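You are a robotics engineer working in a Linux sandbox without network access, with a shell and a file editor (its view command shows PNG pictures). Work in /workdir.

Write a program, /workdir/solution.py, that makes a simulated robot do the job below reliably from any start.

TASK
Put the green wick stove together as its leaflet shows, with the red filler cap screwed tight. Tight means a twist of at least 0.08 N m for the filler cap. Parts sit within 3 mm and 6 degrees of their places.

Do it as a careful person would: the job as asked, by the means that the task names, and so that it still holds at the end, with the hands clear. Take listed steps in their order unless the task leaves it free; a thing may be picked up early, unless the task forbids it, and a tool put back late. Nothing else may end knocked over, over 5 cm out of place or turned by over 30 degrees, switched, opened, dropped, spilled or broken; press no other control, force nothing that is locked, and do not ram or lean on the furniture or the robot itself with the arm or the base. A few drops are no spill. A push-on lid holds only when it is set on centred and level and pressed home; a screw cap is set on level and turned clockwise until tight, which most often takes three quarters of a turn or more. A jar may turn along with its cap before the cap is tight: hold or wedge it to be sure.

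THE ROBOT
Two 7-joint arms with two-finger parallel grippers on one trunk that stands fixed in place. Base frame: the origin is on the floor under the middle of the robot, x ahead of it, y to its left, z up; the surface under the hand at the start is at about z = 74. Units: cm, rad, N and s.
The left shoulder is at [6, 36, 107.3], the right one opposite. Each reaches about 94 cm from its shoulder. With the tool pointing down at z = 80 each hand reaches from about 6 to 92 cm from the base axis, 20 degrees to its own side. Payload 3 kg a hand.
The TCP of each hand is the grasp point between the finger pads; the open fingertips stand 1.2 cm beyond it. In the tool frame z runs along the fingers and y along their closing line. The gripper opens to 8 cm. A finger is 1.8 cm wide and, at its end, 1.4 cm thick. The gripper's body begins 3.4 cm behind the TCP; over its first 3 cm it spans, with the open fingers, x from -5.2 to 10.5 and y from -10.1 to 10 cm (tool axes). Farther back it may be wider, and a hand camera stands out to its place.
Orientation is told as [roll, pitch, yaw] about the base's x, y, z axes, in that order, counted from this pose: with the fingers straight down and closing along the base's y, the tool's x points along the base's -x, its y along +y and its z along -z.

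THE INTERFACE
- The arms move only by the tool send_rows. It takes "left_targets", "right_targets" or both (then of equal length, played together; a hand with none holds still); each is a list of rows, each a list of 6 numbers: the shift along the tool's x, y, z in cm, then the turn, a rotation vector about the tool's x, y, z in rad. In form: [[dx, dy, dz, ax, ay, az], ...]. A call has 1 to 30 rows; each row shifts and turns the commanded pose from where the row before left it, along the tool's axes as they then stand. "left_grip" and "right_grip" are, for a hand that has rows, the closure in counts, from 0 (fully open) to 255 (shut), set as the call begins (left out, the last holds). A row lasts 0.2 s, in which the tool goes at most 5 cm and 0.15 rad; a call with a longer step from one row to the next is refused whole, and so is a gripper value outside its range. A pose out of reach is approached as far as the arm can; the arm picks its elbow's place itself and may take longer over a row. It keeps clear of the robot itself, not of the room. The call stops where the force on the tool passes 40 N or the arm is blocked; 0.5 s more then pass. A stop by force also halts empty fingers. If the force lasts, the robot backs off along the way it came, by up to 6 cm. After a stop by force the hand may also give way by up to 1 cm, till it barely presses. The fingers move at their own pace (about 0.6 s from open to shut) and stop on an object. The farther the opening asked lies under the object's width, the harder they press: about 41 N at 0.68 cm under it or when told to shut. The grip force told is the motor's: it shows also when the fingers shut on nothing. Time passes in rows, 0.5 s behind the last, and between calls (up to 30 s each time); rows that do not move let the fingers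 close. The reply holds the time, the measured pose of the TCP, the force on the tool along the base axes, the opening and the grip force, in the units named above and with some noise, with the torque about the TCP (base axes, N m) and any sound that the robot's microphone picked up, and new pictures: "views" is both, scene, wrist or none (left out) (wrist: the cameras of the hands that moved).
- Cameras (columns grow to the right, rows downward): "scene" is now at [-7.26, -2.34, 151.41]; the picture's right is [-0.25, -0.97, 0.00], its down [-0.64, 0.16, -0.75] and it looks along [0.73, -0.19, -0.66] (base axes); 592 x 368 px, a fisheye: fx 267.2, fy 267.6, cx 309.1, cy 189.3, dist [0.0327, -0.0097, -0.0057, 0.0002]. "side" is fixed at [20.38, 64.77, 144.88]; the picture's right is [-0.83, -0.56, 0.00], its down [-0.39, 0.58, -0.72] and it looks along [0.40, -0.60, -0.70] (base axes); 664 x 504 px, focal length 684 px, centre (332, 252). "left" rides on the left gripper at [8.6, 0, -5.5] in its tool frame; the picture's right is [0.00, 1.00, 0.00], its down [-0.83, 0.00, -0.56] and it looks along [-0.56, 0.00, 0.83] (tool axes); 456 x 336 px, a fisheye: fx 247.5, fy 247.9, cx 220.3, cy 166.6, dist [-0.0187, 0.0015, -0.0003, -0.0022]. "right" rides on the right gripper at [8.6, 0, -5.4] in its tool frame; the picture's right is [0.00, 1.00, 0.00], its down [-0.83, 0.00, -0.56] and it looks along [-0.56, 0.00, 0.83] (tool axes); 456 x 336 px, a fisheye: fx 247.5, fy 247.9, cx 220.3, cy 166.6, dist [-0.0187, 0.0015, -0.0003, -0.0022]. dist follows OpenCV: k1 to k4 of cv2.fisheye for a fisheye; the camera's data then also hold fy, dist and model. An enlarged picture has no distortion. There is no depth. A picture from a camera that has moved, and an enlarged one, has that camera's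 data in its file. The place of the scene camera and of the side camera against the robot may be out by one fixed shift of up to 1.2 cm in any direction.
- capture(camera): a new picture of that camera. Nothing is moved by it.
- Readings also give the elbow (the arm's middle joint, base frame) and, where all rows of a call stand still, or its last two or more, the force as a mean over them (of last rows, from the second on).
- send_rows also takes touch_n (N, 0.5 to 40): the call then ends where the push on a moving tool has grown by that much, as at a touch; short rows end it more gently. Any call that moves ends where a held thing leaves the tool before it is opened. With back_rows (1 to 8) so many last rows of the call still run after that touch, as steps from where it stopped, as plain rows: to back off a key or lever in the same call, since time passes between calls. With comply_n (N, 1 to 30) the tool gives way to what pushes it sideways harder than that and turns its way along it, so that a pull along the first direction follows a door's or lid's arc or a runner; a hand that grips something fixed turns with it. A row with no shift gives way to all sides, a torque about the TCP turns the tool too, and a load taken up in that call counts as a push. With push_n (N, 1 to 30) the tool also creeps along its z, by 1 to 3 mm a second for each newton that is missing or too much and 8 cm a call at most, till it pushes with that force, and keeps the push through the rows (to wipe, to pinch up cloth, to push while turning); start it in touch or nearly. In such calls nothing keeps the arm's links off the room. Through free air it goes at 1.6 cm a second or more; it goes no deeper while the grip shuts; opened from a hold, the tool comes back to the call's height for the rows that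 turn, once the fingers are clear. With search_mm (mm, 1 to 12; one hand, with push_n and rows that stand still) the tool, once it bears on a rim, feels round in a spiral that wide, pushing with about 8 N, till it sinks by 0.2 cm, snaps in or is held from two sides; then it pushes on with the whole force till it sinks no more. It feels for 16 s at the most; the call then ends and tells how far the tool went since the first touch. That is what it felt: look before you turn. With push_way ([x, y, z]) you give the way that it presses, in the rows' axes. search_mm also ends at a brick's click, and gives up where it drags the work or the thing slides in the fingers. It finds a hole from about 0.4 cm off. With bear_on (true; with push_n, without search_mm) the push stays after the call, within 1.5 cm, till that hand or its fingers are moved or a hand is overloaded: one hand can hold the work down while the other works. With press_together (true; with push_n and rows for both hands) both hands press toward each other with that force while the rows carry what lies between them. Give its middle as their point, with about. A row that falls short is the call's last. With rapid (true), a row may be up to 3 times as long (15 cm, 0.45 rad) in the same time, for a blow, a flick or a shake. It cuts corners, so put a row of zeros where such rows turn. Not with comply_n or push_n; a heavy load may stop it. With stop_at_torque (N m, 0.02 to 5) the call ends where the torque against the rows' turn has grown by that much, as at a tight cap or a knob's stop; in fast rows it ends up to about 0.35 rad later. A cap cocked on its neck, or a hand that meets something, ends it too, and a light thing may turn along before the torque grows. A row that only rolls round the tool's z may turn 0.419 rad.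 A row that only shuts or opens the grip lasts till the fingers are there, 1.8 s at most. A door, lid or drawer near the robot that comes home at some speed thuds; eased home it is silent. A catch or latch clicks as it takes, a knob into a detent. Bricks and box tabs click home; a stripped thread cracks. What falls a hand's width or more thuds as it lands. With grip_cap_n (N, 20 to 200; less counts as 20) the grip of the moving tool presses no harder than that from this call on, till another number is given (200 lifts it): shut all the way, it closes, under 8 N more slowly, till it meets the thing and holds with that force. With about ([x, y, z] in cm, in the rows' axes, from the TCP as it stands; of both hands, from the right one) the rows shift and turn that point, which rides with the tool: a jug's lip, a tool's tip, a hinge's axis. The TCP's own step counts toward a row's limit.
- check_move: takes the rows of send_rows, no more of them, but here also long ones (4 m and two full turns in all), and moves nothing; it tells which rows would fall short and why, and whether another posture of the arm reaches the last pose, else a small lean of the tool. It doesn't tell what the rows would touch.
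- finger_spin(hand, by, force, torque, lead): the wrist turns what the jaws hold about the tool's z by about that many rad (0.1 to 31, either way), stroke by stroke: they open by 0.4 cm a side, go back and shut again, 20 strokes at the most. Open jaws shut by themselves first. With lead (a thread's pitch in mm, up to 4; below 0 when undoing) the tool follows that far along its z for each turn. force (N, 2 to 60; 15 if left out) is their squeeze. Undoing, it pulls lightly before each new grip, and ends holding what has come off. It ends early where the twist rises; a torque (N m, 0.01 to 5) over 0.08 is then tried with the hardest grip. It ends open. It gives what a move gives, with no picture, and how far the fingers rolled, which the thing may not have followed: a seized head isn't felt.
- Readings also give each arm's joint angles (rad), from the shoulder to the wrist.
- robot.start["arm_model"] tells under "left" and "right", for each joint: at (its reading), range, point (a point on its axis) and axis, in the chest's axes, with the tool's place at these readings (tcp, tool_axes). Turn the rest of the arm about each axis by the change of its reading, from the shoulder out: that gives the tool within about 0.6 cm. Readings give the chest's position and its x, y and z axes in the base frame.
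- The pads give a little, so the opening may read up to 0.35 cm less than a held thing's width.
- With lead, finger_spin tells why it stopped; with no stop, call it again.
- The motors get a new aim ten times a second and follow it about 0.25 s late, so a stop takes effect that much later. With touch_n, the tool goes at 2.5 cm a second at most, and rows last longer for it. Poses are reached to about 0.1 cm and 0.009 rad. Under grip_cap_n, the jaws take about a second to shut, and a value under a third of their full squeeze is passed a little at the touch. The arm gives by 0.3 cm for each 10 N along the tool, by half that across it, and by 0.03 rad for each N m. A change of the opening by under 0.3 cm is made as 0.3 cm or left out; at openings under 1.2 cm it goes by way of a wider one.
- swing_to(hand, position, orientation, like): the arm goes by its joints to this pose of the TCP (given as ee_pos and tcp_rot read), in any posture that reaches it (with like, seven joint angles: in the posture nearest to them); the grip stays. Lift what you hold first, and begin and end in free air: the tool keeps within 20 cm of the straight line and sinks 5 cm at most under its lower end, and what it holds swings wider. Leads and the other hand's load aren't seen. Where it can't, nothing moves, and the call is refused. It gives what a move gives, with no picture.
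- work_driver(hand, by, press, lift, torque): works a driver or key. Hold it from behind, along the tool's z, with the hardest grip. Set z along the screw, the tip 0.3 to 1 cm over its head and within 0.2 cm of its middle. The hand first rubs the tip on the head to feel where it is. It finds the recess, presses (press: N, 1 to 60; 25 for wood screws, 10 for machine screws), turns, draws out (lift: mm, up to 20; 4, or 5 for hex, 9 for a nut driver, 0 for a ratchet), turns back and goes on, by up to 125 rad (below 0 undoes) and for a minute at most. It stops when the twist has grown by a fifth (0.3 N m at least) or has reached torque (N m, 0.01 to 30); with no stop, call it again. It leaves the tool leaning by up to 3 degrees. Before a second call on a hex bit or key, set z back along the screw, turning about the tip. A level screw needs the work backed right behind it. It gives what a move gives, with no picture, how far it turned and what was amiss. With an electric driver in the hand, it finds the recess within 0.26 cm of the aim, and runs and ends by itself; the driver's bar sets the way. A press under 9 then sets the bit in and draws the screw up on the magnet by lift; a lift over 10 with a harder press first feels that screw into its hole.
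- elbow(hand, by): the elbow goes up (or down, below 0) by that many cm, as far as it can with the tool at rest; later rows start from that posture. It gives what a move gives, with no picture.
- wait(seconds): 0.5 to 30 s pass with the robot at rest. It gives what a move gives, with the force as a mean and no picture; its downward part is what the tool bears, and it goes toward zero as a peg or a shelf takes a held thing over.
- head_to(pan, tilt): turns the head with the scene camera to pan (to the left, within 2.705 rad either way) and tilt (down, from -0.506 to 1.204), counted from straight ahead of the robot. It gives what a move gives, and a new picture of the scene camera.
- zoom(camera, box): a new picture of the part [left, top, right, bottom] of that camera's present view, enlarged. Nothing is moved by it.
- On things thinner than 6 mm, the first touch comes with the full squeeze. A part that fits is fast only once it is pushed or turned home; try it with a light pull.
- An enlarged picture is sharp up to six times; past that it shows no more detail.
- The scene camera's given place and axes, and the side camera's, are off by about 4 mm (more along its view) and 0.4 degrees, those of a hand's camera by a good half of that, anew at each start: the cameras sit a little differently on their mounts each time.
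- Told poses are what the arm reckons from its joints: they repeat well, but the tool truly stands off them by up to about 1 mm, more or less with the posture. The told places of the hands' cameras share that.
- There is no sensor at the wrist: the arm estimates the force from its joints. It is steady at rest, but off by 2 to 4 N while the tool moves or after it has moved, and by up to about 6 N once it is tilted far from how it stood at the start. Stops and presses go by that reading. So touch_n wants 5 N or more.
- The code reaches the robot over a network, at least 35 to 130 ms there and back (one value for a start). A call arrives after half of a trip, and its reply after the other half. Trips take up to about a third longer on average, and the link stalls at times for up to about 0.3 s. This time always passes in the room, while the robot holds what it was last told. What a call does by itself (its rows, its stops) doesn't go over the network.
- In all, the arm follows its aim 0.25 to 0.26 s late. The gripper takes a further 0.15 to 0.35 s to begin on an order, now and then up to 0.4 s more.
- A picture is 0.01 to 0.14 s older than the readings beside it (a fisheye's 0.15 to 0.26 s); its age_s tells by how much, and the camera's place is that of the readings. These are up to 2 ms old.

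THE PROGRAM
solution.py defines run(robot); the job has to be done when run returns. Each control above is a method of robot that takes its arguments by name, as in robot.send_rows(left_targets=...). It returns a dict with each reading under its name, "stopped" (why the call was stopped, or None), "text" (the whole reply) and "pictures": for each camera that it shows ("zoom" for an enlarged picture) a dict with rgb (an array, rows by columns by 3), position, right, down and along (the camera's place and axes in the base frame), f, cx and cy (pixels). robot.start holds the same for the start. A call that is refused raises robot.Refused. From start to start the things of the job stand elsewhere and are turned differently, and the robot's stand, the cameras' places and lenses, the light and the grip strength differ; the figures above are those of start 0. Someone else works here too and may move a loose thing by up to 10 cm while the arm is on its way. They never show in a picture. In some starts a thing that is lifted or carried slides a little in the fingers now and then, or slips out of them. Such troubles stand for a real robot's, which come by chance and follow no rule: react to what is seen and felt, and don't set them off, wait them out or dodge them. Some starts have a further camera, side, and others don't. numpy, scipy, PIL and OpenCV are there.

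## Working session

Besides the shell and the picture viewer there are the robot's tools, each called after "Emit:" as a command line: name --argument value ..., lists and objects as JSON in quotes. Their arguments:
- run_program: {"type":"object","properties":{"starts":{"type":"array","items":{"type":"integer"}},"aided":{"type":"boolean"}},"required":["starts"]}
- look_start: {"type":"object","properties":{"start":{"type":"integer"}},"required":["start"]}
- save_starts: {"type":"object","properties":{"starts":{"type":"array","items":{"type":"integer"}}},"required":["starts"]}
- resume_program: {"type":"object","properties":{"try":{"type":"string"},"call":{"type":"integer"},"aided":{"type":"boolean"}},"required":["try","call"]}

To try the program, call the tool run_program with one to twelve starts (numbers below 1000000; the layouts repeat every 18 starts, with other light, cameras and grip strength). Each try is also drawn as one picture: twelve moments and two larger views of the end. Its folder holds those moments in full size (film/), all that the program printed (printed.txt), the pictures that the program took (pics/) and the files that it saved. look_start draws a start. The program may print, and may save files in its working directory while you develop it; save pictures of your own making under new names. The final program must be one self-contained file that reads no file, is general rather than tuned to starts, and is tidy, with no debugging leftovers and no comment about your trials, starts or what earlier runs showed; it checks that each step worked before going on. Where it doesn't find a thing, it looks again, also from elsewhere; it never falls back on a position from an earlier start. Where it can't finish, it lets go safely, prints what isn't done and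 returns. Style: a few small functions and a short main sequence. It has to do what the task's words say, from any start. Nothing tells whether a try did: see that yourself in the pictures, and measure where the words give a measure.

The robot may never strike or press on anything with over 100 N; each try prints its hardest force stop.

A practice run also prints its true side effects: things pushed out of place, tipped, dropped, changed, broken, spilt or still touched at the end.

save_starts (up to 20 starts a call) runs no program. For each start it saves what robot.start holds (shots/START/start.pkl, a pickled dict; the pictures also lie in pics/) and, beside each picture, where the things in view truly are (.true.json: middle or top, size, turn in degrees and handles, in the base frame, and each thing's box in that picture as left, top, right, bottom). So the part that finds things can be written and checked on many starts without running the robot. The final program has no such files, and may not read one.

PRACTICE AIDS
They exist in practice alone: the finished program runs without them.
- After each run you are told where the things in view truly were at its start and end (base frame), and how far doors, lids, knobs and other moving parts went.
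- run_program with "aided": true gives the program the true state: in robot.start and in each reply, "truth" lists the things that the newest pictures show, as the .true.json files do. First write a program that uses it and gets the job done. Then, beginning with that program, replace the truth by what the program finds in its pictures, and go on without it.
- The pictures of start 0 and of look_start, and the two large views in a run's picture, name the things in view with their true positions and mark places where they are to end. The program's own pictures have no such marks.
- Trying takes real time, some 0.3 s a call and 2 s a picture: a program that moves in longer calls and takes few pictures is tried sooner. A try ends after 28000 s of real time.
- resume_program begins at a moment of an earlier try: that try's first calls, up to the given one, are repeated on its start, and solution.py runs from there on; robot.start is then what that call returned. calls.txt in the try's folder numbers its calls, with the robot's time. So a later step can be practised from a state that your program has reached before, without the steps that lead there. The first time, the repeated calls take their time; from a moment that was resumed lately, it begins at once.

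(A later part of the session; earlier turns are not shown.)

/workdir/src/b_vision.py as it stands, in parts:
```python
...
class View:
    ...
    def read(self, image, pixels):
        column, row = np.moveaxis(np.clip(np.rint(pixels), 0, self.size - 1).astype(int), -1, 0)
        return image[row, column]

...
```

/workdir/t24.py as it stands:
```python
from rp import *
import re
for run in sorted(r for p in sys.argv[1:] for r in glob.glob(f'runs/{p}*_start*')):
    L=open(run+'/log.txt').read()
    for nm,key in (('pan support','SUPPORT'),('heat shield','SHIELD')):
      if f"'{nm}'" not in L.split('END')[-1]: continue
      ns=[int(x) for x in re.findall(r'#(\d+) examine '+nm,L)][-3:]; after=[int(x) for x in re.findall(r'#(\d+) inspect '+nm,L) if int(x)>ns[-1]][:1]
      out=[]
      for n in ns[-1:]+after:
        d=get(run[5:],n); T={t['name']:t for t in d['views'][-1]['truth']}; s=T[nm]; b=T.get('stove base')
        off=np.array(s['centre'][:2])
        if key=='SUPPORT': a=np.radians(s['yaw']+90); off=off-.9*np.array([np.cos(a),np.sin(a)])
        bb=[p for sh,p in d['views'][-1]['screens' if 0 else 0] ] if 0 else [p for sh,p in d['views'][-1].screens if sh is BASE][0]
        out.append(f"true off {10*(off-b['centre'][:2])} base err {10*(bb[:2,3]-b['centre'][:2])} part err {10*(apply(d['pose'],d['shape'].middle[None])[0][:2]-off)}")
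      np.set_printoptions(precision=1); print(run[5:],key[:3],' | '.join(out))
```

```bash
cd /workdir; sed -i "s/d\['views'\]\[-1\]\['truth'\]/d['views'][-1].truth/; s/bb=\[p for sh,p in d\['views'\]\[-1\]\['screens' if 0 else 0\] \] if 0 else /bb=/" t24.py; python t24.py 017 018 019 020 2>&1 | sort -k2,2 -s | sed 's/  */ /g' | cut -c1-190
```

```text
017_start0 SHI true off [1. 1.] base err [0.1 0.6] part err [-0.3 -0.4] | true off [1. 1.] base err [0.1 0.6] part err [0.4 0.3]
017_start1 SHI true off [0. 1.] base err [1.6 0.7] part err [ 2.3 -1.1] | true off [0. 1.] base err [1.6 0.7] part err [1.9 0.2]
017_start11 SHI true off [0. 1.] base err [ 1. -0.2] part err [ 1.3 -1.3] | true off [0. 1.] base err [ 1. -0.2] part err [0.2 0.1]
017_start13 SHI true off [0. 0.] base err [-0.5 -0.6] part err [-1. -1.7] | true off [0. 0.] base err [-0.5 -0.6] part err [-0.3 -0.7]
017_start16 SHI true off [-2. 1.] base err [ 0. -1.1] part err [ 1.7 -2.2] | true off [-2. 0.] base err [ 0. -1.1] part err [-0. -1.2]
017_start4 SHI true off [-1. 2.] base err [ 2.4 -2.2] part err [ 2.7 -3.9] | true off [-1. 2.] base err [ 2.4 -2.2] part err [ 1.4 -0.2]
018_start10 SHI true off [1. 2.] base err [-0.9 0.6] part err [-1.5 -1.4] | true off [0. 1.] base err [-0.9 0.6] part err [-0.4 0.5]
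018_start4 SHI true off [-1. 1.] base err [-0.1 -1.3] part err [ 1.5 -2.1] | true off [0. 1.] base err [-0.1 -1.3] part err [0.2 0.3]
018_start5 SHI true off [0. 0.] base err [0.4 0.3] part err [ 0.6 -0.3] | true off [0. 0.] base err [0.4 0.3] part err [0.2 0.6]
018_start6 SHI true off [1. 0.] base err [1.8 0.2] part err [ 1. -0.] | true off [1. 0.] base err [1.8 0.2] part err [1.8 0.3]
018_start7 SHI true off [-1. 2.] base err [-0.7 0.3] part err [-0.4 -2. ] | true off [-1. 2.] base err [-0.7 0.3] part err [-1.2 -0.9]
018_start8 SHI true off [0. 1.] base err [0.3 1. ] part err [ 1. -0.8] | true off [0. 1.] base err [0.3 1. ] part err [0.1 0.5]
019_start12 SHI true off [-1. 1.] base err [0.1 0.3] part err [ 1. -1.5] | true off [-1. 1.] base err [0.1 0.3] part err [0.7 0. ]
019_start2 SHI true off [0. 0.] base err [-0.5 0.3] part err [-0.1 -0.9] | true off [0. 0.] base err [-0.5 0.3] part err [-1.2 0.1]
019_start3 SHI true off [0. 1.] base err [-0.8 0.7] part err [ 0.2 -1.2] | true off [0. 1.] base err [-0.8 0.7] part err [-1.1 0.1]
019_start4 SHI true off [-1. 0.] base err [ 0.3 -0.9] part err [ 1.3 -1.1] | true off [-1. 0.] base err [ 0.3 -0.9] part err [-0.2 -1. ]
020_start12 SHI true off [-1. 0.] base err [ 0.2 -0.4] part err [ 2. -1.4] | true off [-1. 1.] base err [ 0.2 -0.4] part err [ 0.9 -0.9]
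020_start14 SHI true off [1. 2.] base err [-0.9 1.6] part err [-0.5 -0.3] | true off [1. 2.] base err [-0.9 1.6] part err [0.4 1.2]
020_start15 SHI true off [-1. 0.] base err [-1.2 -0.8] part err [-0.3 -1.7] | true off [-1. 0.] base err [-1.2 -0.8] part err [-0.6 -0.4]
020_start16 SHI true off [0. 1.] base err [-0.3 -1.6] part err [ 1.1 -2.5] | true off [-1. 1.] base err [-0.3 -1.6] part err [-0.6 0.8]
020_start17 SHI true off [0. 1.] base err [1.4 0.1] part err [ 0.9 -1. ] | true off [0. 1.] base err [1.4 0.1] part err [ 0.8 -0.1]
020_start9 SHI true off [1. 1.] base err [-2. -0.5] part err [-2.9 -1.8] | true off [1. 1.] base err [-2. -0.5] part err [-2.5 -1.4]
017_start0 SUP true off [0.36 0.13] base err [0.96 0.01] part err [ 0.34 -0.52] | true off [-0.64 0.13] base err [0.96 0.01] part err [0.9 0.33]
017_start1 SUP true off [1. 0.8] base err [1.6 0.5] part err [ 0.8 -0.1] | true off [ 1. -0.2] base err [1.6 0.5] part err [ 0.2 -0.2]
017_start11 SUP true off [ 1. -0.5] base err [0.9 0. ] part err [ 0.4 -0. ] | true off [-1. -0.5] base err [0.9 0. ] part err [0.9 0.1]
017_start13 SUP true off [-1. -1.] base err [-0.7 -0.6] part err [-0.6 0.4] | true off [-2. 0.] base err [-0.7 -0.6] part err [-0.2 -0.4]
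018_start10 SUP true off [0.5 0.2] base err [-0.6 0.4] part err [0. 0.6] | true off [-0.5 0.2] base err [-0.6 0.4] part err [-0.2 0.5]
018_start5 SUP true off [1.4 0.1] base err [0.6 0.1] part err [-0.3 -0.6] | true off [0.2 0.1] base err [0.6 0.1] part err [ 0.3 -0. ]
018_start6 SUP true off [0.5 0.2] base err [2.8 0.5] part err [1.5 0.6] | true off [-0.5 0.2] base err [2.8 0.5] part err [ 0.1 -0.5]
018_start7 SUP true off [1. 1.3] base err [-0.6 0.9] part err [-1.3 -1. ] | true off [-2. 0.3] base err [-0.6 0.9] part err [-1. -0.6]
018_start8 SUP true off [0. 0.8] base err [0.3 0.9] part err [-0.4 -0.3] | true off [-1. 0.8] base err [0.3 0.9] part err [ 0.7 -0. ]
019_start3 SUP true off [-1.2 -1.4] base err [-1.4 0.1] part err [-0.3 1.3] | true off [-2.1 -0.5] base err [-1.4 0.1] part err [-1.2 -0.1]
019_start4 SUP true off [ 1. -1.2] base err [ 0.6 -1.3] part err [-0.4 -0.7] | true off [-3. -1.2] base err [ 0.6 -1.3] part err [ 0.5 -0.5]
020_start12 SUP true off [1.4 0.1] base err [ 0.5 -0.4] part err [-0.8 -0.3] | true off [-0.6 0.1] base err [ 0.5 -0.4] part err [-0.1 -0.5]
020_start15 SUP true off [ 0.1 -0. ] base err [-0.7 -0.5] part err [ 0. -0.5] | true off [-1.9 -0. ] base err [-0.7 -0.5] part err [-0.9 -0.6]
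020_start9 SUP true off [-1.8 0.1] base err [-2.7 0.4] part err [-0.6 -0.5] | true off [-2.8 0.1] base err [-2.7 0.4] part err [-2.4 -1.4]
```

```bash
cd /workdir; awk '/plan pan support/{f=1} f' runs/019_start4/log.txt | tail -14 | cut -c1-190; tail -32 runs/019_start4/calls.txt | cut -c1-140 | head -16; cat > solution.py <<'E'
import numpy as np
from scipy.spatial.transform import Rotation
np.set_printoptions(precision=2,suppress=True)
def run(robot):
    side='left'
    def state(tag):
        robot.wait(seconds=2); r=robot.capture(camera=side); T={t['name']:t for t in r['truth']}; s=T['pan support']; a=np.radians(s['yaw']+90)
        c=np.array(s['centre'][:2])-.9*np.array([np.cos(a),np.sin(a)]); off=c-T['stove base']['centre'][:2]
        print(tag,off,s['centre'][2],s['yaw'],T['stove base']['centre'][:2],[(t['centre'][:2],t['tilt']) for t in r['truth'] if t['name']=='stove leg']); return off,r
    def shift(r,w):
        R=Rotation.from_euler('xyz',r[side+'_tcp_rot']).as_matrix()@np.diag([-1,1,-1]); robot.send_rows(**{side+'_targets':[[*(R.T@w/3),0,0,0]]*3})
    def grip(c): robot.send_rows(**{side+'_targets':[[0]*6],side+'_grip':c})
    off,r=state('held'); grip(204); off,r=state('  free')
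    for aim in (0,0.15,0.3,0.0,0.1):
        grip(255); off,r=state('gripped'); shift(r,np.r_[np.array([aim,0])-off,0]); off,r=state(f'aim {aim}'); grip(204); off,r=state('  free')
    robot.wait(seconds=30); state('later')
E
```

```text
[669 983s]   #134 examine pan support 0.75 [40.81 22.79 80.59] tilt 0.3 err [ 0.11 -0.06 -0.01] true tilt 0
[669 983s] examine foot in tool [-4.9   0.04  2.14] axis [ 0.  0. -1.] opening 0.59
[674 991s]   #135 examine pan support 0.69 [41.42 -5.02 99.16] tilt 0.6 err [ 0.02 -0.1  -0.05] true tilt 1
[674 991s] examine foot in tool [-4.98 -0.01  2.19] axis [ 0.  0. -1.] opening 0.59
[684 1005s]    stop send_rows stopped in row 5 (left hand): TOUCH [[-0.8, -2.3, -2.3]]
[686 1006s]   #136 examine pan support 0.64 [41.56 -5.08 95.14] tilt 0.5 err [-0.04 -0.06  0.04] true tilt 0
[686 1006s] examine foot in tool [-4.98 -0.05  2.24] axis [-0.01  0.   -1.  ] opening 0.59
[689 1011s] let_go
[689 1011s] is_seated pan support True [-0.01 -0.02 19.06]
[702 1029s]   #137 track_base stove base 0.56 [41.53 -4.99 79.28] tilt 0.0 err [ 0.03 -0.09 -0.02] true tilt 0
[702 1029s]   #138 inspect pan support 0.70 [41.25 -5.07 95.21] tilt 0.2 err [ 0.05 -0.05  0.12] true tilt 0
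[702 1029s]   #139 inspect pan support 0.70 [41.25 -5.07 95.22] tilt 0.2 err [ 0.05 -0.05  0.12] true tilt 0
[702 1029s] is_seated pan support True [-0.28 -0.06 19.13]
[705 1039s] END ['filler cap', 'burner ring', 'inner chimney', 'outer chimney', 'heat shield', 'first leg', 'second leg', 'third leg', 'pan support'] 94cpu
674 991.5 s zoom
675 993.6 s send_rows
676 994.4 s send_rows
677 996.1 s send_rows
678 997.3 s send_rows
679 998.5 s send_rows
680 999.5 s send_rows
681 1000.2 s send_rows
682 1002.0 s send_rows
683 1003.4 s send_rows
684 1005.0 s send_rows
685 1006.1 s wait
686 1006.2 s zoom
687 1008.2 s send_rows
688 1009.5 s send_rows
689 1011.1 s send_rows
```

Emit:
resume_program --try "019_start4" --call 686 --aided true

```text
start 4: the program crashed; ended at 1012 s after 8 calls; force stops 0; side effects: none; picture: runs/021_start4/film.png
truly, at the start (base frame, cm): stove base middle [41.6, -5.0, 79.3], turned -88.0 degrees; burner ring middle [36.7, 11.4, 76.1], turned -88.0 degrees; inner chimney middle [47.9, -45.7, 79.1], turned 178.0 degrees; outer chimney middle [47.2, -25.2, 79.5], turned 167.0 degrees; heat shield middle [46.9, -35.8, 80.1], turned -88.0 degrees; stove leg middle [34.3, -31.2, 82.5], turned -88.0 degrees; stove leg middle [34.4, -37.0, 82.5], turned -88.0 degrees; stove leg middle [34.6, -42.8, 82.5], turned -88.0 degrees; pan support middle [40.3, 31.3, 76.1], turned -23.0 degrees; filler cap middle [49.6, 16.8, 75.7], turned -97.0 degrees; stove leaflet middle [78.1, 2.4, 87.3], turned -110.0 degrees; stove parts board middle [41.6, -5.0, 75.8], turned -88.0 degrees; sieve disc middle [59.5, -58.5, 75.0], turned -90.0 degrees; pulp bag middle [73.5, -58.5, 77.2], turned -90.0 degrees
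truly, at the end (base frame, cm): stove base middle [41.5, -5.0, 79.3], turned -89.0 degrees; burner ring middle [41.5, -4.9, 83.3], turned -102.0 degrees; inner chimney middle [41.4, -4.9, 86.7], turned -164.0 degrees; outer chimney middle [41.4, -4.9, 87.1], turned -26.0 degrees; heat shield middle [41.4, -4.9, 87.7], turned -23.0 degrees; stove leg middle [49.5, -4.8, 87.5], turned -58.0 degrees; stove leg middle [37.1, 1.9, 87.5], turned -49.0 degrees; stove leg middle [37.5, -12.0, 87.5], turned -62.0 degrees; pan support middle [39.8, 30.1, 76.1], turned -19.0 degrees; filler cap middle [34.1, -5.1, 80.8], turned -23.0 degrees; stove parts board middle [41.6, -5.0, 75.8], turned -88.0 degrees; stove leaflet middle [78.1, 2.4, 87.3], turned -110.0 degrees
held [-1.99 34.25] 76.1 -19.0 [41.5, -5.0] [([49.5, -4.8], 0), ([37.1, 1.9], 2), ([37.5, -12.0], 2)]
  free [-1.99 34.25] 76.1 -19.0 [41.5, -5.0] [([49.5, -4.8], 0), ([37.1, 1.9], 2), ([37.5, -12.0], 2)]
gripped [-1.99 34.25] 76.1 -19.0 [41.5, -5.0] [([49.5, -4.8], 0), ([37.1, 1.9], 2), ([37.5, -12.0], 2)]
Traceback (most recent call last):
  File "solution.py", line 15, in run
    grip(255); off,r=state('gripped'); shift(r,np.r_[np.array([aim,0])-off,0]); off,r=state(f'aim {aim}'); grip(204); off,r=state('  free')
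                                       ~~~~~^^^^^^^^^^^^^^^^^^^^^^^^^^^^^^^^^^
  File "solution.py", line 11, in shift
    R=Rotation.from_euler('xyz',r[side+'_tcp_rot']).as_matrix()@np.diag([-1,1,-1]); robot.send_rows(**{side+'_targets':[[*(R.T@w/3),0,0,0]]*3})
                                ~^^^^^^^^^^^^^^^^^
KeyError: 'left_tcp_rot'
```

```bash
cd /workdir; for r in 018_start7 020_start15; do grep -c TROUBLE runs/$r/log.txt; awk '/plan pan support/{f=1} f' runs/$r/log.txt | grep "plan\|examine pan\|let_go" | cut -c1-190; done; sed -i "s/robot.wait(seconds=2); r=robot.capture(camera=side);/w=robot.wait(seconds=2); r={**w,**robot.capture(camera=side)};/" solution.py
```

```text
0
[565 886s] plan pan support left final grip [ 2.4  -4.16  2.15] 0.0 pick [44.08 20.11 77.14] lean 0 heading -50 wound 0.3 place [ 48.66 -13.45  96.04] lean 0 heading -62 wound 0.6
[578 902s]   #128 examine pan support 0.68 [41.08 23.8  80.62] tilt 0.3 err [-0.03  0.05  0.02] true tilt 0
[583 910s]   #129 examine pan support 0.65 [46.29 -9.17 99.28] tilt 0.2 err [-0.01  0.    0.08] true tilt 0
[595 924s]   #130 examine pan support 0.63 [46.39 -9.28 95.17] tilt 0.4 err [-0.01  0.    0.07] true tilt 0
[598 929s] let_go
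[612 948s] plan pan support right final grip [2.4  4.16 2.15] 0.0 pick [48.54 -5.14 96.13] lean 0 heading 58 wound -0.4 place [48.91 -5.06 96.05] lean 0 heading 58 wound -0.4
[625 966s]   #136 examine pan support 0.66 [45.96 -9.22 99.64] tilt 0.3 err [-0.14 -0.05  0.15] true tilt 0
[630 970s]   #137 examine pan support 0.67 [46.37 -9.13 99.22] tilt 0.4 err [-0.13 -0.06  0.11] true tilt 1
[642 984s]   #138 examine pan support 0.65 [46.37 -9.17 95.24] tilt 0.4 err [-0.13 -0.1   0.14] true tilt 0
[645 989s] let_go
2
[541 836s] plan pan support left final grip [2.4  4.16 2.15] 0.0 pick [45.21 35.19 77.14] lean 0 heading -40 wound 0.1 place [57.38 -1.44 96.06] lean 0 heading -123 wound -0.7
[554 853s]   #110 examine pan support 0.75 [48.97 32.23 80.6 ] tilt 0.6 err [0.03 0.11 0.11] true tilt 0
[559 862s]   #111 examine pan support 0.70 [54.64 -5.44 99.22] tilt 0.4 err [ 0.04 -0.03  0.03] true tilt 0
[571 876s]   #112 examine pan support 0.67 [54.81 -5.45 95.19] tilt 0.3 err [ 0.   -0.05  0.09] true tilt 0
[574 881s] let_go
```

Emit:
resume_program --try "018_start7" --call 595 --aided true

```text
start 7: the program ran to its end; ended at 1017 s after 53 calls; force stops 0; side effects: none; picture: runs/022_start7/film.png
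truly, at the start (base frame, cm): stove base middle [46.5, -9.2, 79.3], turned -91.0 degrees; burner ring middle [42.3, 7.4, 76.1], turned -91.0 degrees; inner chimney middle [30.3, -54.9, 76.0], turned 132.0 degrees; outer chimney middle [53.5, -29.9, 79.5], turned 81.0 degrees; heat shield middle [46.2, -41.0, 80.1], turned -17.0 degrees; stove leg middle [38.0, -35.0, 82.5], turned -91.0 degrees; stove leg middle [37.9, -40.8, 82.5], turned -91.0 degrees; stove leg middle [37.8, -46.6, 82.5], turned -91.0 degrees; pan support middle [41.9, 23.9, 76.1], turned -80.0 degrees; filler cap middle [52.3, 5.9, 75.7], turned 31.0 degrees; stove parts board middle [46.5, -9.2, 75.8], turned -91.0 degrees; stove leaflet middle [74.2, 10.6, 87.3], turned -87.0 degrees; sieve disc middle [59.5, -63.5, 75.0], turned -90.0 degrees
truly, at the end (base frame, cm): stove base middle [46.4, -9.1, 79.3], turned -92.0 degrees; burner ring middle [46.4, -9.2, 83.3], turned -108.0 degrees; inner chimney middle [46.4, -9.1, 86.7], turned 28.0 degrees; outer chimney middle [46.5, -9.1, 87.1], turned -45.0 degrees; heat shield middle [46.4, -9.1, 87.7], turned 23.0 degrees; stove leg middle [54.3, -9.3, 87.5], turned 140.0 degrees; stove leg middle [42.4, -2.1, 87.5], turned 174.0 degrees; stove leg middle [42.0, -15.9, 87.5], turned -67.0 degrees; pan support middle [47.0, -9.1, 95.1], turned -92.0 degrees; filler cap middle [39.0, -8.9, 80.8], turned 134.0 degrees; stove parts board middle [46.5, -9.2, 75.8], turned -91.0 degrees; stove leaflet middle [74.2, 10.6, 87.3], turned -87.0 degrees
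held [-0.1  -0.37] 95.1 -92.0 [46.4, -9.1] [([54.4, -9.5], 1), ([42.5, -2.2], 1), ([42.1, -16.1], 1)]
  free [-0.2  -0.07] 95.1 -92.0 [46.4, -9.1] [([54.4, -9.3], 1), ([42.5, -2.0], 1), ([42.1, -15.9], 1)]
gripped [-0.2  -0.07] 95.1 -92.0 [46.4, -9.1] [([54.4, -9.3], 1), ([42.5, -2.1], 2), ([42.1, -15.9], 1)]
aim 0 [-0.1   0.03] 95.1 -92.0 [46.4, -9.1] [([54.4, -9.3], 1), ([42.5, -2.0], 1), ([42.2, -15.9], 1)]
  free [-0.2   0.03] 95.1 -92.0 [46.4, -9.1] [([54.3, -9.3], 1), ([42.5, -2.1], 2), ([42.1, -15.9], 2)]
gripped [-0.1   0.03] 95.1 -92.0 [46.4, -9.1] [([54.4, -9.2], 1), ([42.5, -2.0], 1), ([42.1, -15.9], 1)]
aim 0.15 [0.2  0.03] 95.1 -92.0 [46.4, -9.1] [([54.6, -9.3], 1), ([42.7, -2.0], 0), ([42.3, -15.9], 1)]
  free [-0.2   0.03] 95.1 -92.0 [46.4, -9.1] [([54.3, -9.3], 1), ([42.4, -2.1], 2), ([42.0, -15.9], 2)]
gripped [0.1  0.23] 95.1 -92.0 [46.4, -9.1] [([54.5, -9.2], 2), ([42.6, -2.0], 1), ([42.2, -15.8], 1)]
aim 0.3 [ 0.3  -0.07] 95.1 -92.0 [46.4, -9.1] [([54.6, -9.3], 1), ([42.7, -2.1], 0), ([42.3, -15.9], 1)]
  free [-0.2   0.03] 95.1 -92.0 [46.4, -9.1] [([54.3, -9.3], 1), ([42.4, -2.1], 2), ([42.1, -15.9], 1)]
gripped [0.2  0.23] 95.1 -92.0 [46.4, -9.1] [([54.5, -9.2], 2), ([42.6, -1.9], 1), ([42.3, -15.8], 1)]
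aim 0.0 [0.   0.03] 95.1 -92.0 [46.4, -9.1] [([54.5, -9.3], 0), ([42.6, -2.1], 1), ([42.2, -15.9], 1)]
  free [-0.2   0.03] 95.1 -92.0 [46.4, -9.1] [([54.3, -9.4], 1), ([42.4, -2.1], 2), ([42.0, -15.9], 2)]
gripped [-0.1   0.13] 95.1 -92.0 [46.4, -9.1] [([54.4, -9.3], 1), ([42.5, -2.0], 1), ([42.1, -15.8], 1)]
aim 0.1 [ 0.1  -0.07] 95.1 -92.0 [46.4, -9.1] [([54.5, -9.3], 1), ([42.6, -2.1], 0), ([42.3, -15.9], 0)]
  free [-0.3   0.03] 95.1 -92.0 [46.4, -9.1] [([54.3, -9.3], 1), ([42.4, -2.1], 2), ([42.0, -15.9], 2)]
later [-0.3   0.03] 95.1 -92.0 [46.4, -9.1] [([54.3, -9.3], 1), ([42.4, -2.1], 2), ([42.0, -15.9], 2)]
```

```bash
cd /workdir; sed -n '/598 929s/,/612 948s/p' runs/018_start7/log.txt | cut -c1-170
```

```text
[598 929s] let_go
[598 929s] is_seated pan support True [ 0.02 -0.05 19.07]
[611 948s]   #131 track_base stove base 0.65 [46.34 -9.12 79.3 ] tilt 0.0 err [-0.06  0.08 -0.  ] true tilt 0
[611 948s]   #132 inspect pan support 0.69 [46.03 -9.22 95.16] tilt 0.4 err [-0.07 -0.05  0.06] true tilt 0
[611 948s]   #133 inspect pan support 0.69 [46.03 -9.22 95.16] tilt 0.4 err [-0.07 -0.05  0.06] true tilt 0
[611 948s] is_seated pan support False [-0.31 -0.11 19.06]
[612 948s] plan pan support right final grip [2.4  4.16 2.15] 0.0 pick [48.54 -5.14 96.13] lean 0 heading 58 wound -0.4 place [48.91 -5.06 96.05] lean 0 heading 58 wound 
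```

```bash
cd /workdir; python - <<'E'
s=open('solution.py').read()
s=s.replace("for aim in (0,0.15,0.3,0.0,0.1):","for aim in (0.45,0.6,0.75):").replace("off,r=state('gripped');","off,r=state(None);").replace("        print(tag,","        if tag: print(tag,r[side+'_force'],")
s=s.replace("grip(204); off,r=state('  free')\n    robot","shift(r,np.r_[-off,0]); grip(204); off,r=state('  free'); robot.wait(seconds=30); state('  later')\n    robot")
open('solution.py','w').write(s)
E
```

```text
(no output)
```

Emit:
resume_program --try "018_start7" --call 595 --aided true

```text
start 7: the program crashed; ended at 930 s after 8 calls; force stops 0; side effects: ks top is still touched; picture: runs/023_start7/film.png
truly, at the start (base frame, cm): stove base middle [46.5, -9.2, 79.3], turned -91.0 degrees; burner ring middle [42.3, 7.4, 76.1], turned -91.0 degrees; inner chimney middle [30.3, -54.9, 76.0], turned 132.0 degrees; outer chimney middle [53.5, -29.9, 79.5], turned 81.0 degrees; heat shield middle [46.2, -41.0, 80.1], turned -17.0 degrees; stove leg middle [38.0, -35.0, 82.5], turned -91.0 degrees; stove leg middle [37.9, -40.8, 82.5], turned -91.0 degrees; stove leg middle [37.8, -46.6, 82.5], turned -91.0 degrees; pan support middle [41.9, 23.9, 76.1], turned -80.0 degrees; filler cap middle [52.3, 5.9, 75.7], turned 31.0 degrees; stove parts board middle [46.5, -9.2, 75.8], turned -91.0 degrees; stove leaflet middle [74.2, 10.6, 87.3], turned -87.0 degrees; sieve disc middle [59.5, -63.5, 75.0], turned -90.0 degrees
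truly, at the end (base frame, cm): stove base middle [46.4, -9.1, 79.3], turned -92.0 degrees; burner ring middle [46.4, -9.2, 83.3], turned -108.0 degrees; inner chimney middle [46.3, -9.1, 86.7], turned 28.0 degrees; outer chimney middle [46.5, -9.1, 87.1], turned -45.0 degrees; heat shield middle [46.4, -9.1, 87.7], turned 23.0 degrees; stove leg middle [54.4, -9.3, 87.5], turned 140.0 degrees; stove leg middle [42.5, -2.1, 87.5], turned 175.0 degrees; stove leg middle [42.1, -15.9, 87.5], turned -66.0 degrees; pan support middle [47.1, -9.2, 95.1], turned -92.0 degrees; filler cap middle [39.0, -8.9, 80.8], turned 134.0 degrees; stove parts board middle [46.5, -9.2, 75.8], turned -91.0 degrees; stove leaflet middle [74.2, 10.6, 87.3], turned -87.0 degrees
held [1.4, -1.7, -2.6] [-0.1  -0.37] 95.1 -92.0 [46.4, -9.1] [([54.4, -9.5], 1), ([42.5, -2.2], 1), ([42.1, -16.1], 1)]
  free [1.1, -1.7, 0.1] [-0.2  -0.07] 95.1 -92.0 [46.4, -9.1] [([54.4, -9.3], 1), ([42.5, -2.0], 1), ([42.1, -15.9], 1)]
Traceback (most recent call last):
  File "solution.py", line 15, in run
    grip(255); off,r=state(None); shift(r,np.r_[np.array([aim,0])-off,0]); off,r=state(f'aim {aim}'); shift(r,np.r_[-off,0]); grip(204); off,r=state('  free'); robot.wait(seconds=30); state('  later')
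               ^^^^^
TypeError: cannot unpack non-iterable NoneType object
```

```bash
cd /workdir; sed -i "s/=='stove leg'\]); return off,r/=='stove leg'])\n        return off,r/" solution.py; sed -n 6,12p solution.py | cut -c1-120
```

```text
    def state(tag):
        w=robot.wait(seconds=2); r={**w,**robot.capture(camera=side)}; T={t['name']:t for t in r['truth']}; s=T['pan sup
        c=np.array(s['centre'][:2])-.9*np.array([np.cos(a),np.sin(a)]); off=c-T['stove base']['centre'][:2]
        if tag: print(tag,r[side+'_force'],off,s['centre'][2],s['yaw'],T['stove base']['centre'][:2],[(t['centre'][:2],t
        return off,r
    def shift(r,w):
        R=Rotation.from_euler('xyz',r[side+'_tcp_rot']).as_matrix()@np.diag([-1,1,-1]); robot.send_rows(**{side+'_target
```

Emit:
resume_program --try "018_start7" --call 595 --aided true

```text
start 7: the program ran to its end; ended at 1097 s after 47 calls; force stops 0; side effects: none; picture: runs/024_start7/film.png
truly, at the start (base frame, cm): stove base middle [46.5, -9.2, 79.3], turned -91.0 degrees; burner ring middle [42.3, 7.4, 76.1], turned -91.0 degrees; inner chimney middle [30.3, -54.9, 76.0], turned 132.0 degrees; outer chimney middle [53.5, -29.9, 79.5], turned 81.0 degrees; heat shield middle [46.2, -41.0, 80.1], turned -17.0 degrees; stove leg middle [38.0, -35.0, 82.5], turned -91.0 degrees; stove leg middle [37.9, -40.8, 82.5], turned -91.0 degrees; stove leg middle [37.8, -46.6, 82.5], turned -91.0 degrees; pan support middle [41.9, 23.9, 76.1], turned -80.0 degrees; filler cap middle [52.3, 5.9, 75.7], turned 31.0 degrees; stove parts board middle [46.5, -9.2, 75.8], turned -91.0 degrees; stove leaflet middle [74.2, 10.6, 87.3], turned -87.0 degrees; sieve disc middle [59.5, -63.5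, 75.0], turned -90.0 degrees
truly, at the end (base frame, cm): stove base middle [46.4, -9.1, 79.3], turned -92.0 degrees; burner ring middle [46.4, -9.2, 83.3], turned -108.0 degrees; inner chimney middle [46.4, -9.1, 86.7], turned 28.0 degrees; outer chimney middle [46.5, -9.1, 87.1], turned -45.0 degrees; heat shield middle [46.4, -9.1, 87.7], turned 23.0 degrees; stove leg middle [54.4, -9.4, 87.5], turned 138.0 degrees; stove leg middle [42.6, -2.1, 87.5], turned 175.0 degrees; stove leg middle [42.2, -15.9, 87.5], turned -67.0 degrees; pan support middle [47.3, -9.2, 95.1], turned -92.0 degrees; filler cap middle [39.0, -8.9, 80.8], turned 134.0 degrees; stove parts board middle [46.5, -9.2, 75.8], turned -91.0 degrees; stove leaflet middle [74.2, 10.6, 87.3], turned -87.0 degrees
held [1.4, -1.8, -2.6] [-0.1  -0.37] 95.1 -92.0 [46.4, -9.1] [([54.4, -9.5], 1), ([42.5, -2.2], 1), ([42.1, -16.1], 1)]
  free [1.2, -1.7, 0.0] [-0.2  -0.07] 95.1 -92.0 [46.4, -9.1] [([54.4, -9.3], 1), ([42.5, -2.0], 1), ([42.1, -15.9], 1)]
aim 0.45 [-0.1, -1.3, 0.5] [0.4  0.03] 95.1 -92.0 [46.4, -9.1] [([54.6, -9.3], 2), ([42.8, -2.0], 1), ([42.4, -15.9], 1)]
  free [2.9, -0.9, 0.6] [-0.2   0.03] 95.1 -92.0 [46.4, -9.1] [([54.3, -9.3], 1), ([42.5, -2.0], 1), ([42.1, -15.9], 1)]
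  later [3.0, -1.4, 0.4] [-0.2   0.03] 95.1 -92.0 [46.4, -9.1] [([54.3, -9.3], 1), ([42.5, -2.0], 1), ([42.1, -15.9], 1)]
aim 0.6 [-0.4, 0.0, -0.2] [ 0.6  -0.07] 95.1 -92.0 [46.4, -9.1] [([54.8, -9.4], 3), ([42.9, -2.1], 2), ([42.5, -15.9], 2)]
  free [1.2, -0.2, -0.4] [-0.1  -0.07] 95.1 -92.0 [46.4, -9.1] [([54.4, -9.3], 0), ([42.5, -2.1], 1), ([42.1, -15.9], 1)]
  later [1.3, -0.4, -0.4] [-0.1  -0.07] 95.1 -92.0 [46.4, -9.1] [([54.4, -9.3], 0), ([42.5, -2.1], 1), ([42.1, -15.9], 1)]
aim 0.75 [-0.9, -0.7, 0.8] [0.7  0.03] 95.1 -92.0 [46.4, -9.1] [([54.8, -9.3], 3), ([42.9, -2.0], 2), ([42.5, -15.9], 3)]
  free [1.2, -1.1, 0.3] [ 0.   -0.07] 95.1 -92.0 [46.4, -9.1] [([54.4, -9.4], 0), ([42.6, -2.1], 0), ([42.2, -15.9], 0)]
  later [1.2, -0.9, 0.3] [ 0.   -0.07] 95.1 -92.0 [46.4, -9.1] [([54.4, -9.4], 0), ([42.6, -2.1], 0), ([42.2, -15.9], 0)]
later [1.3, -0.8, 0.2] [ 0.   -0.07] 95.1 -92.0 [46.4, -9.1] [([54.4, -9.4], 0), ([42.6, -2.1], 0), ([42.2, -15.9], 0)]
```

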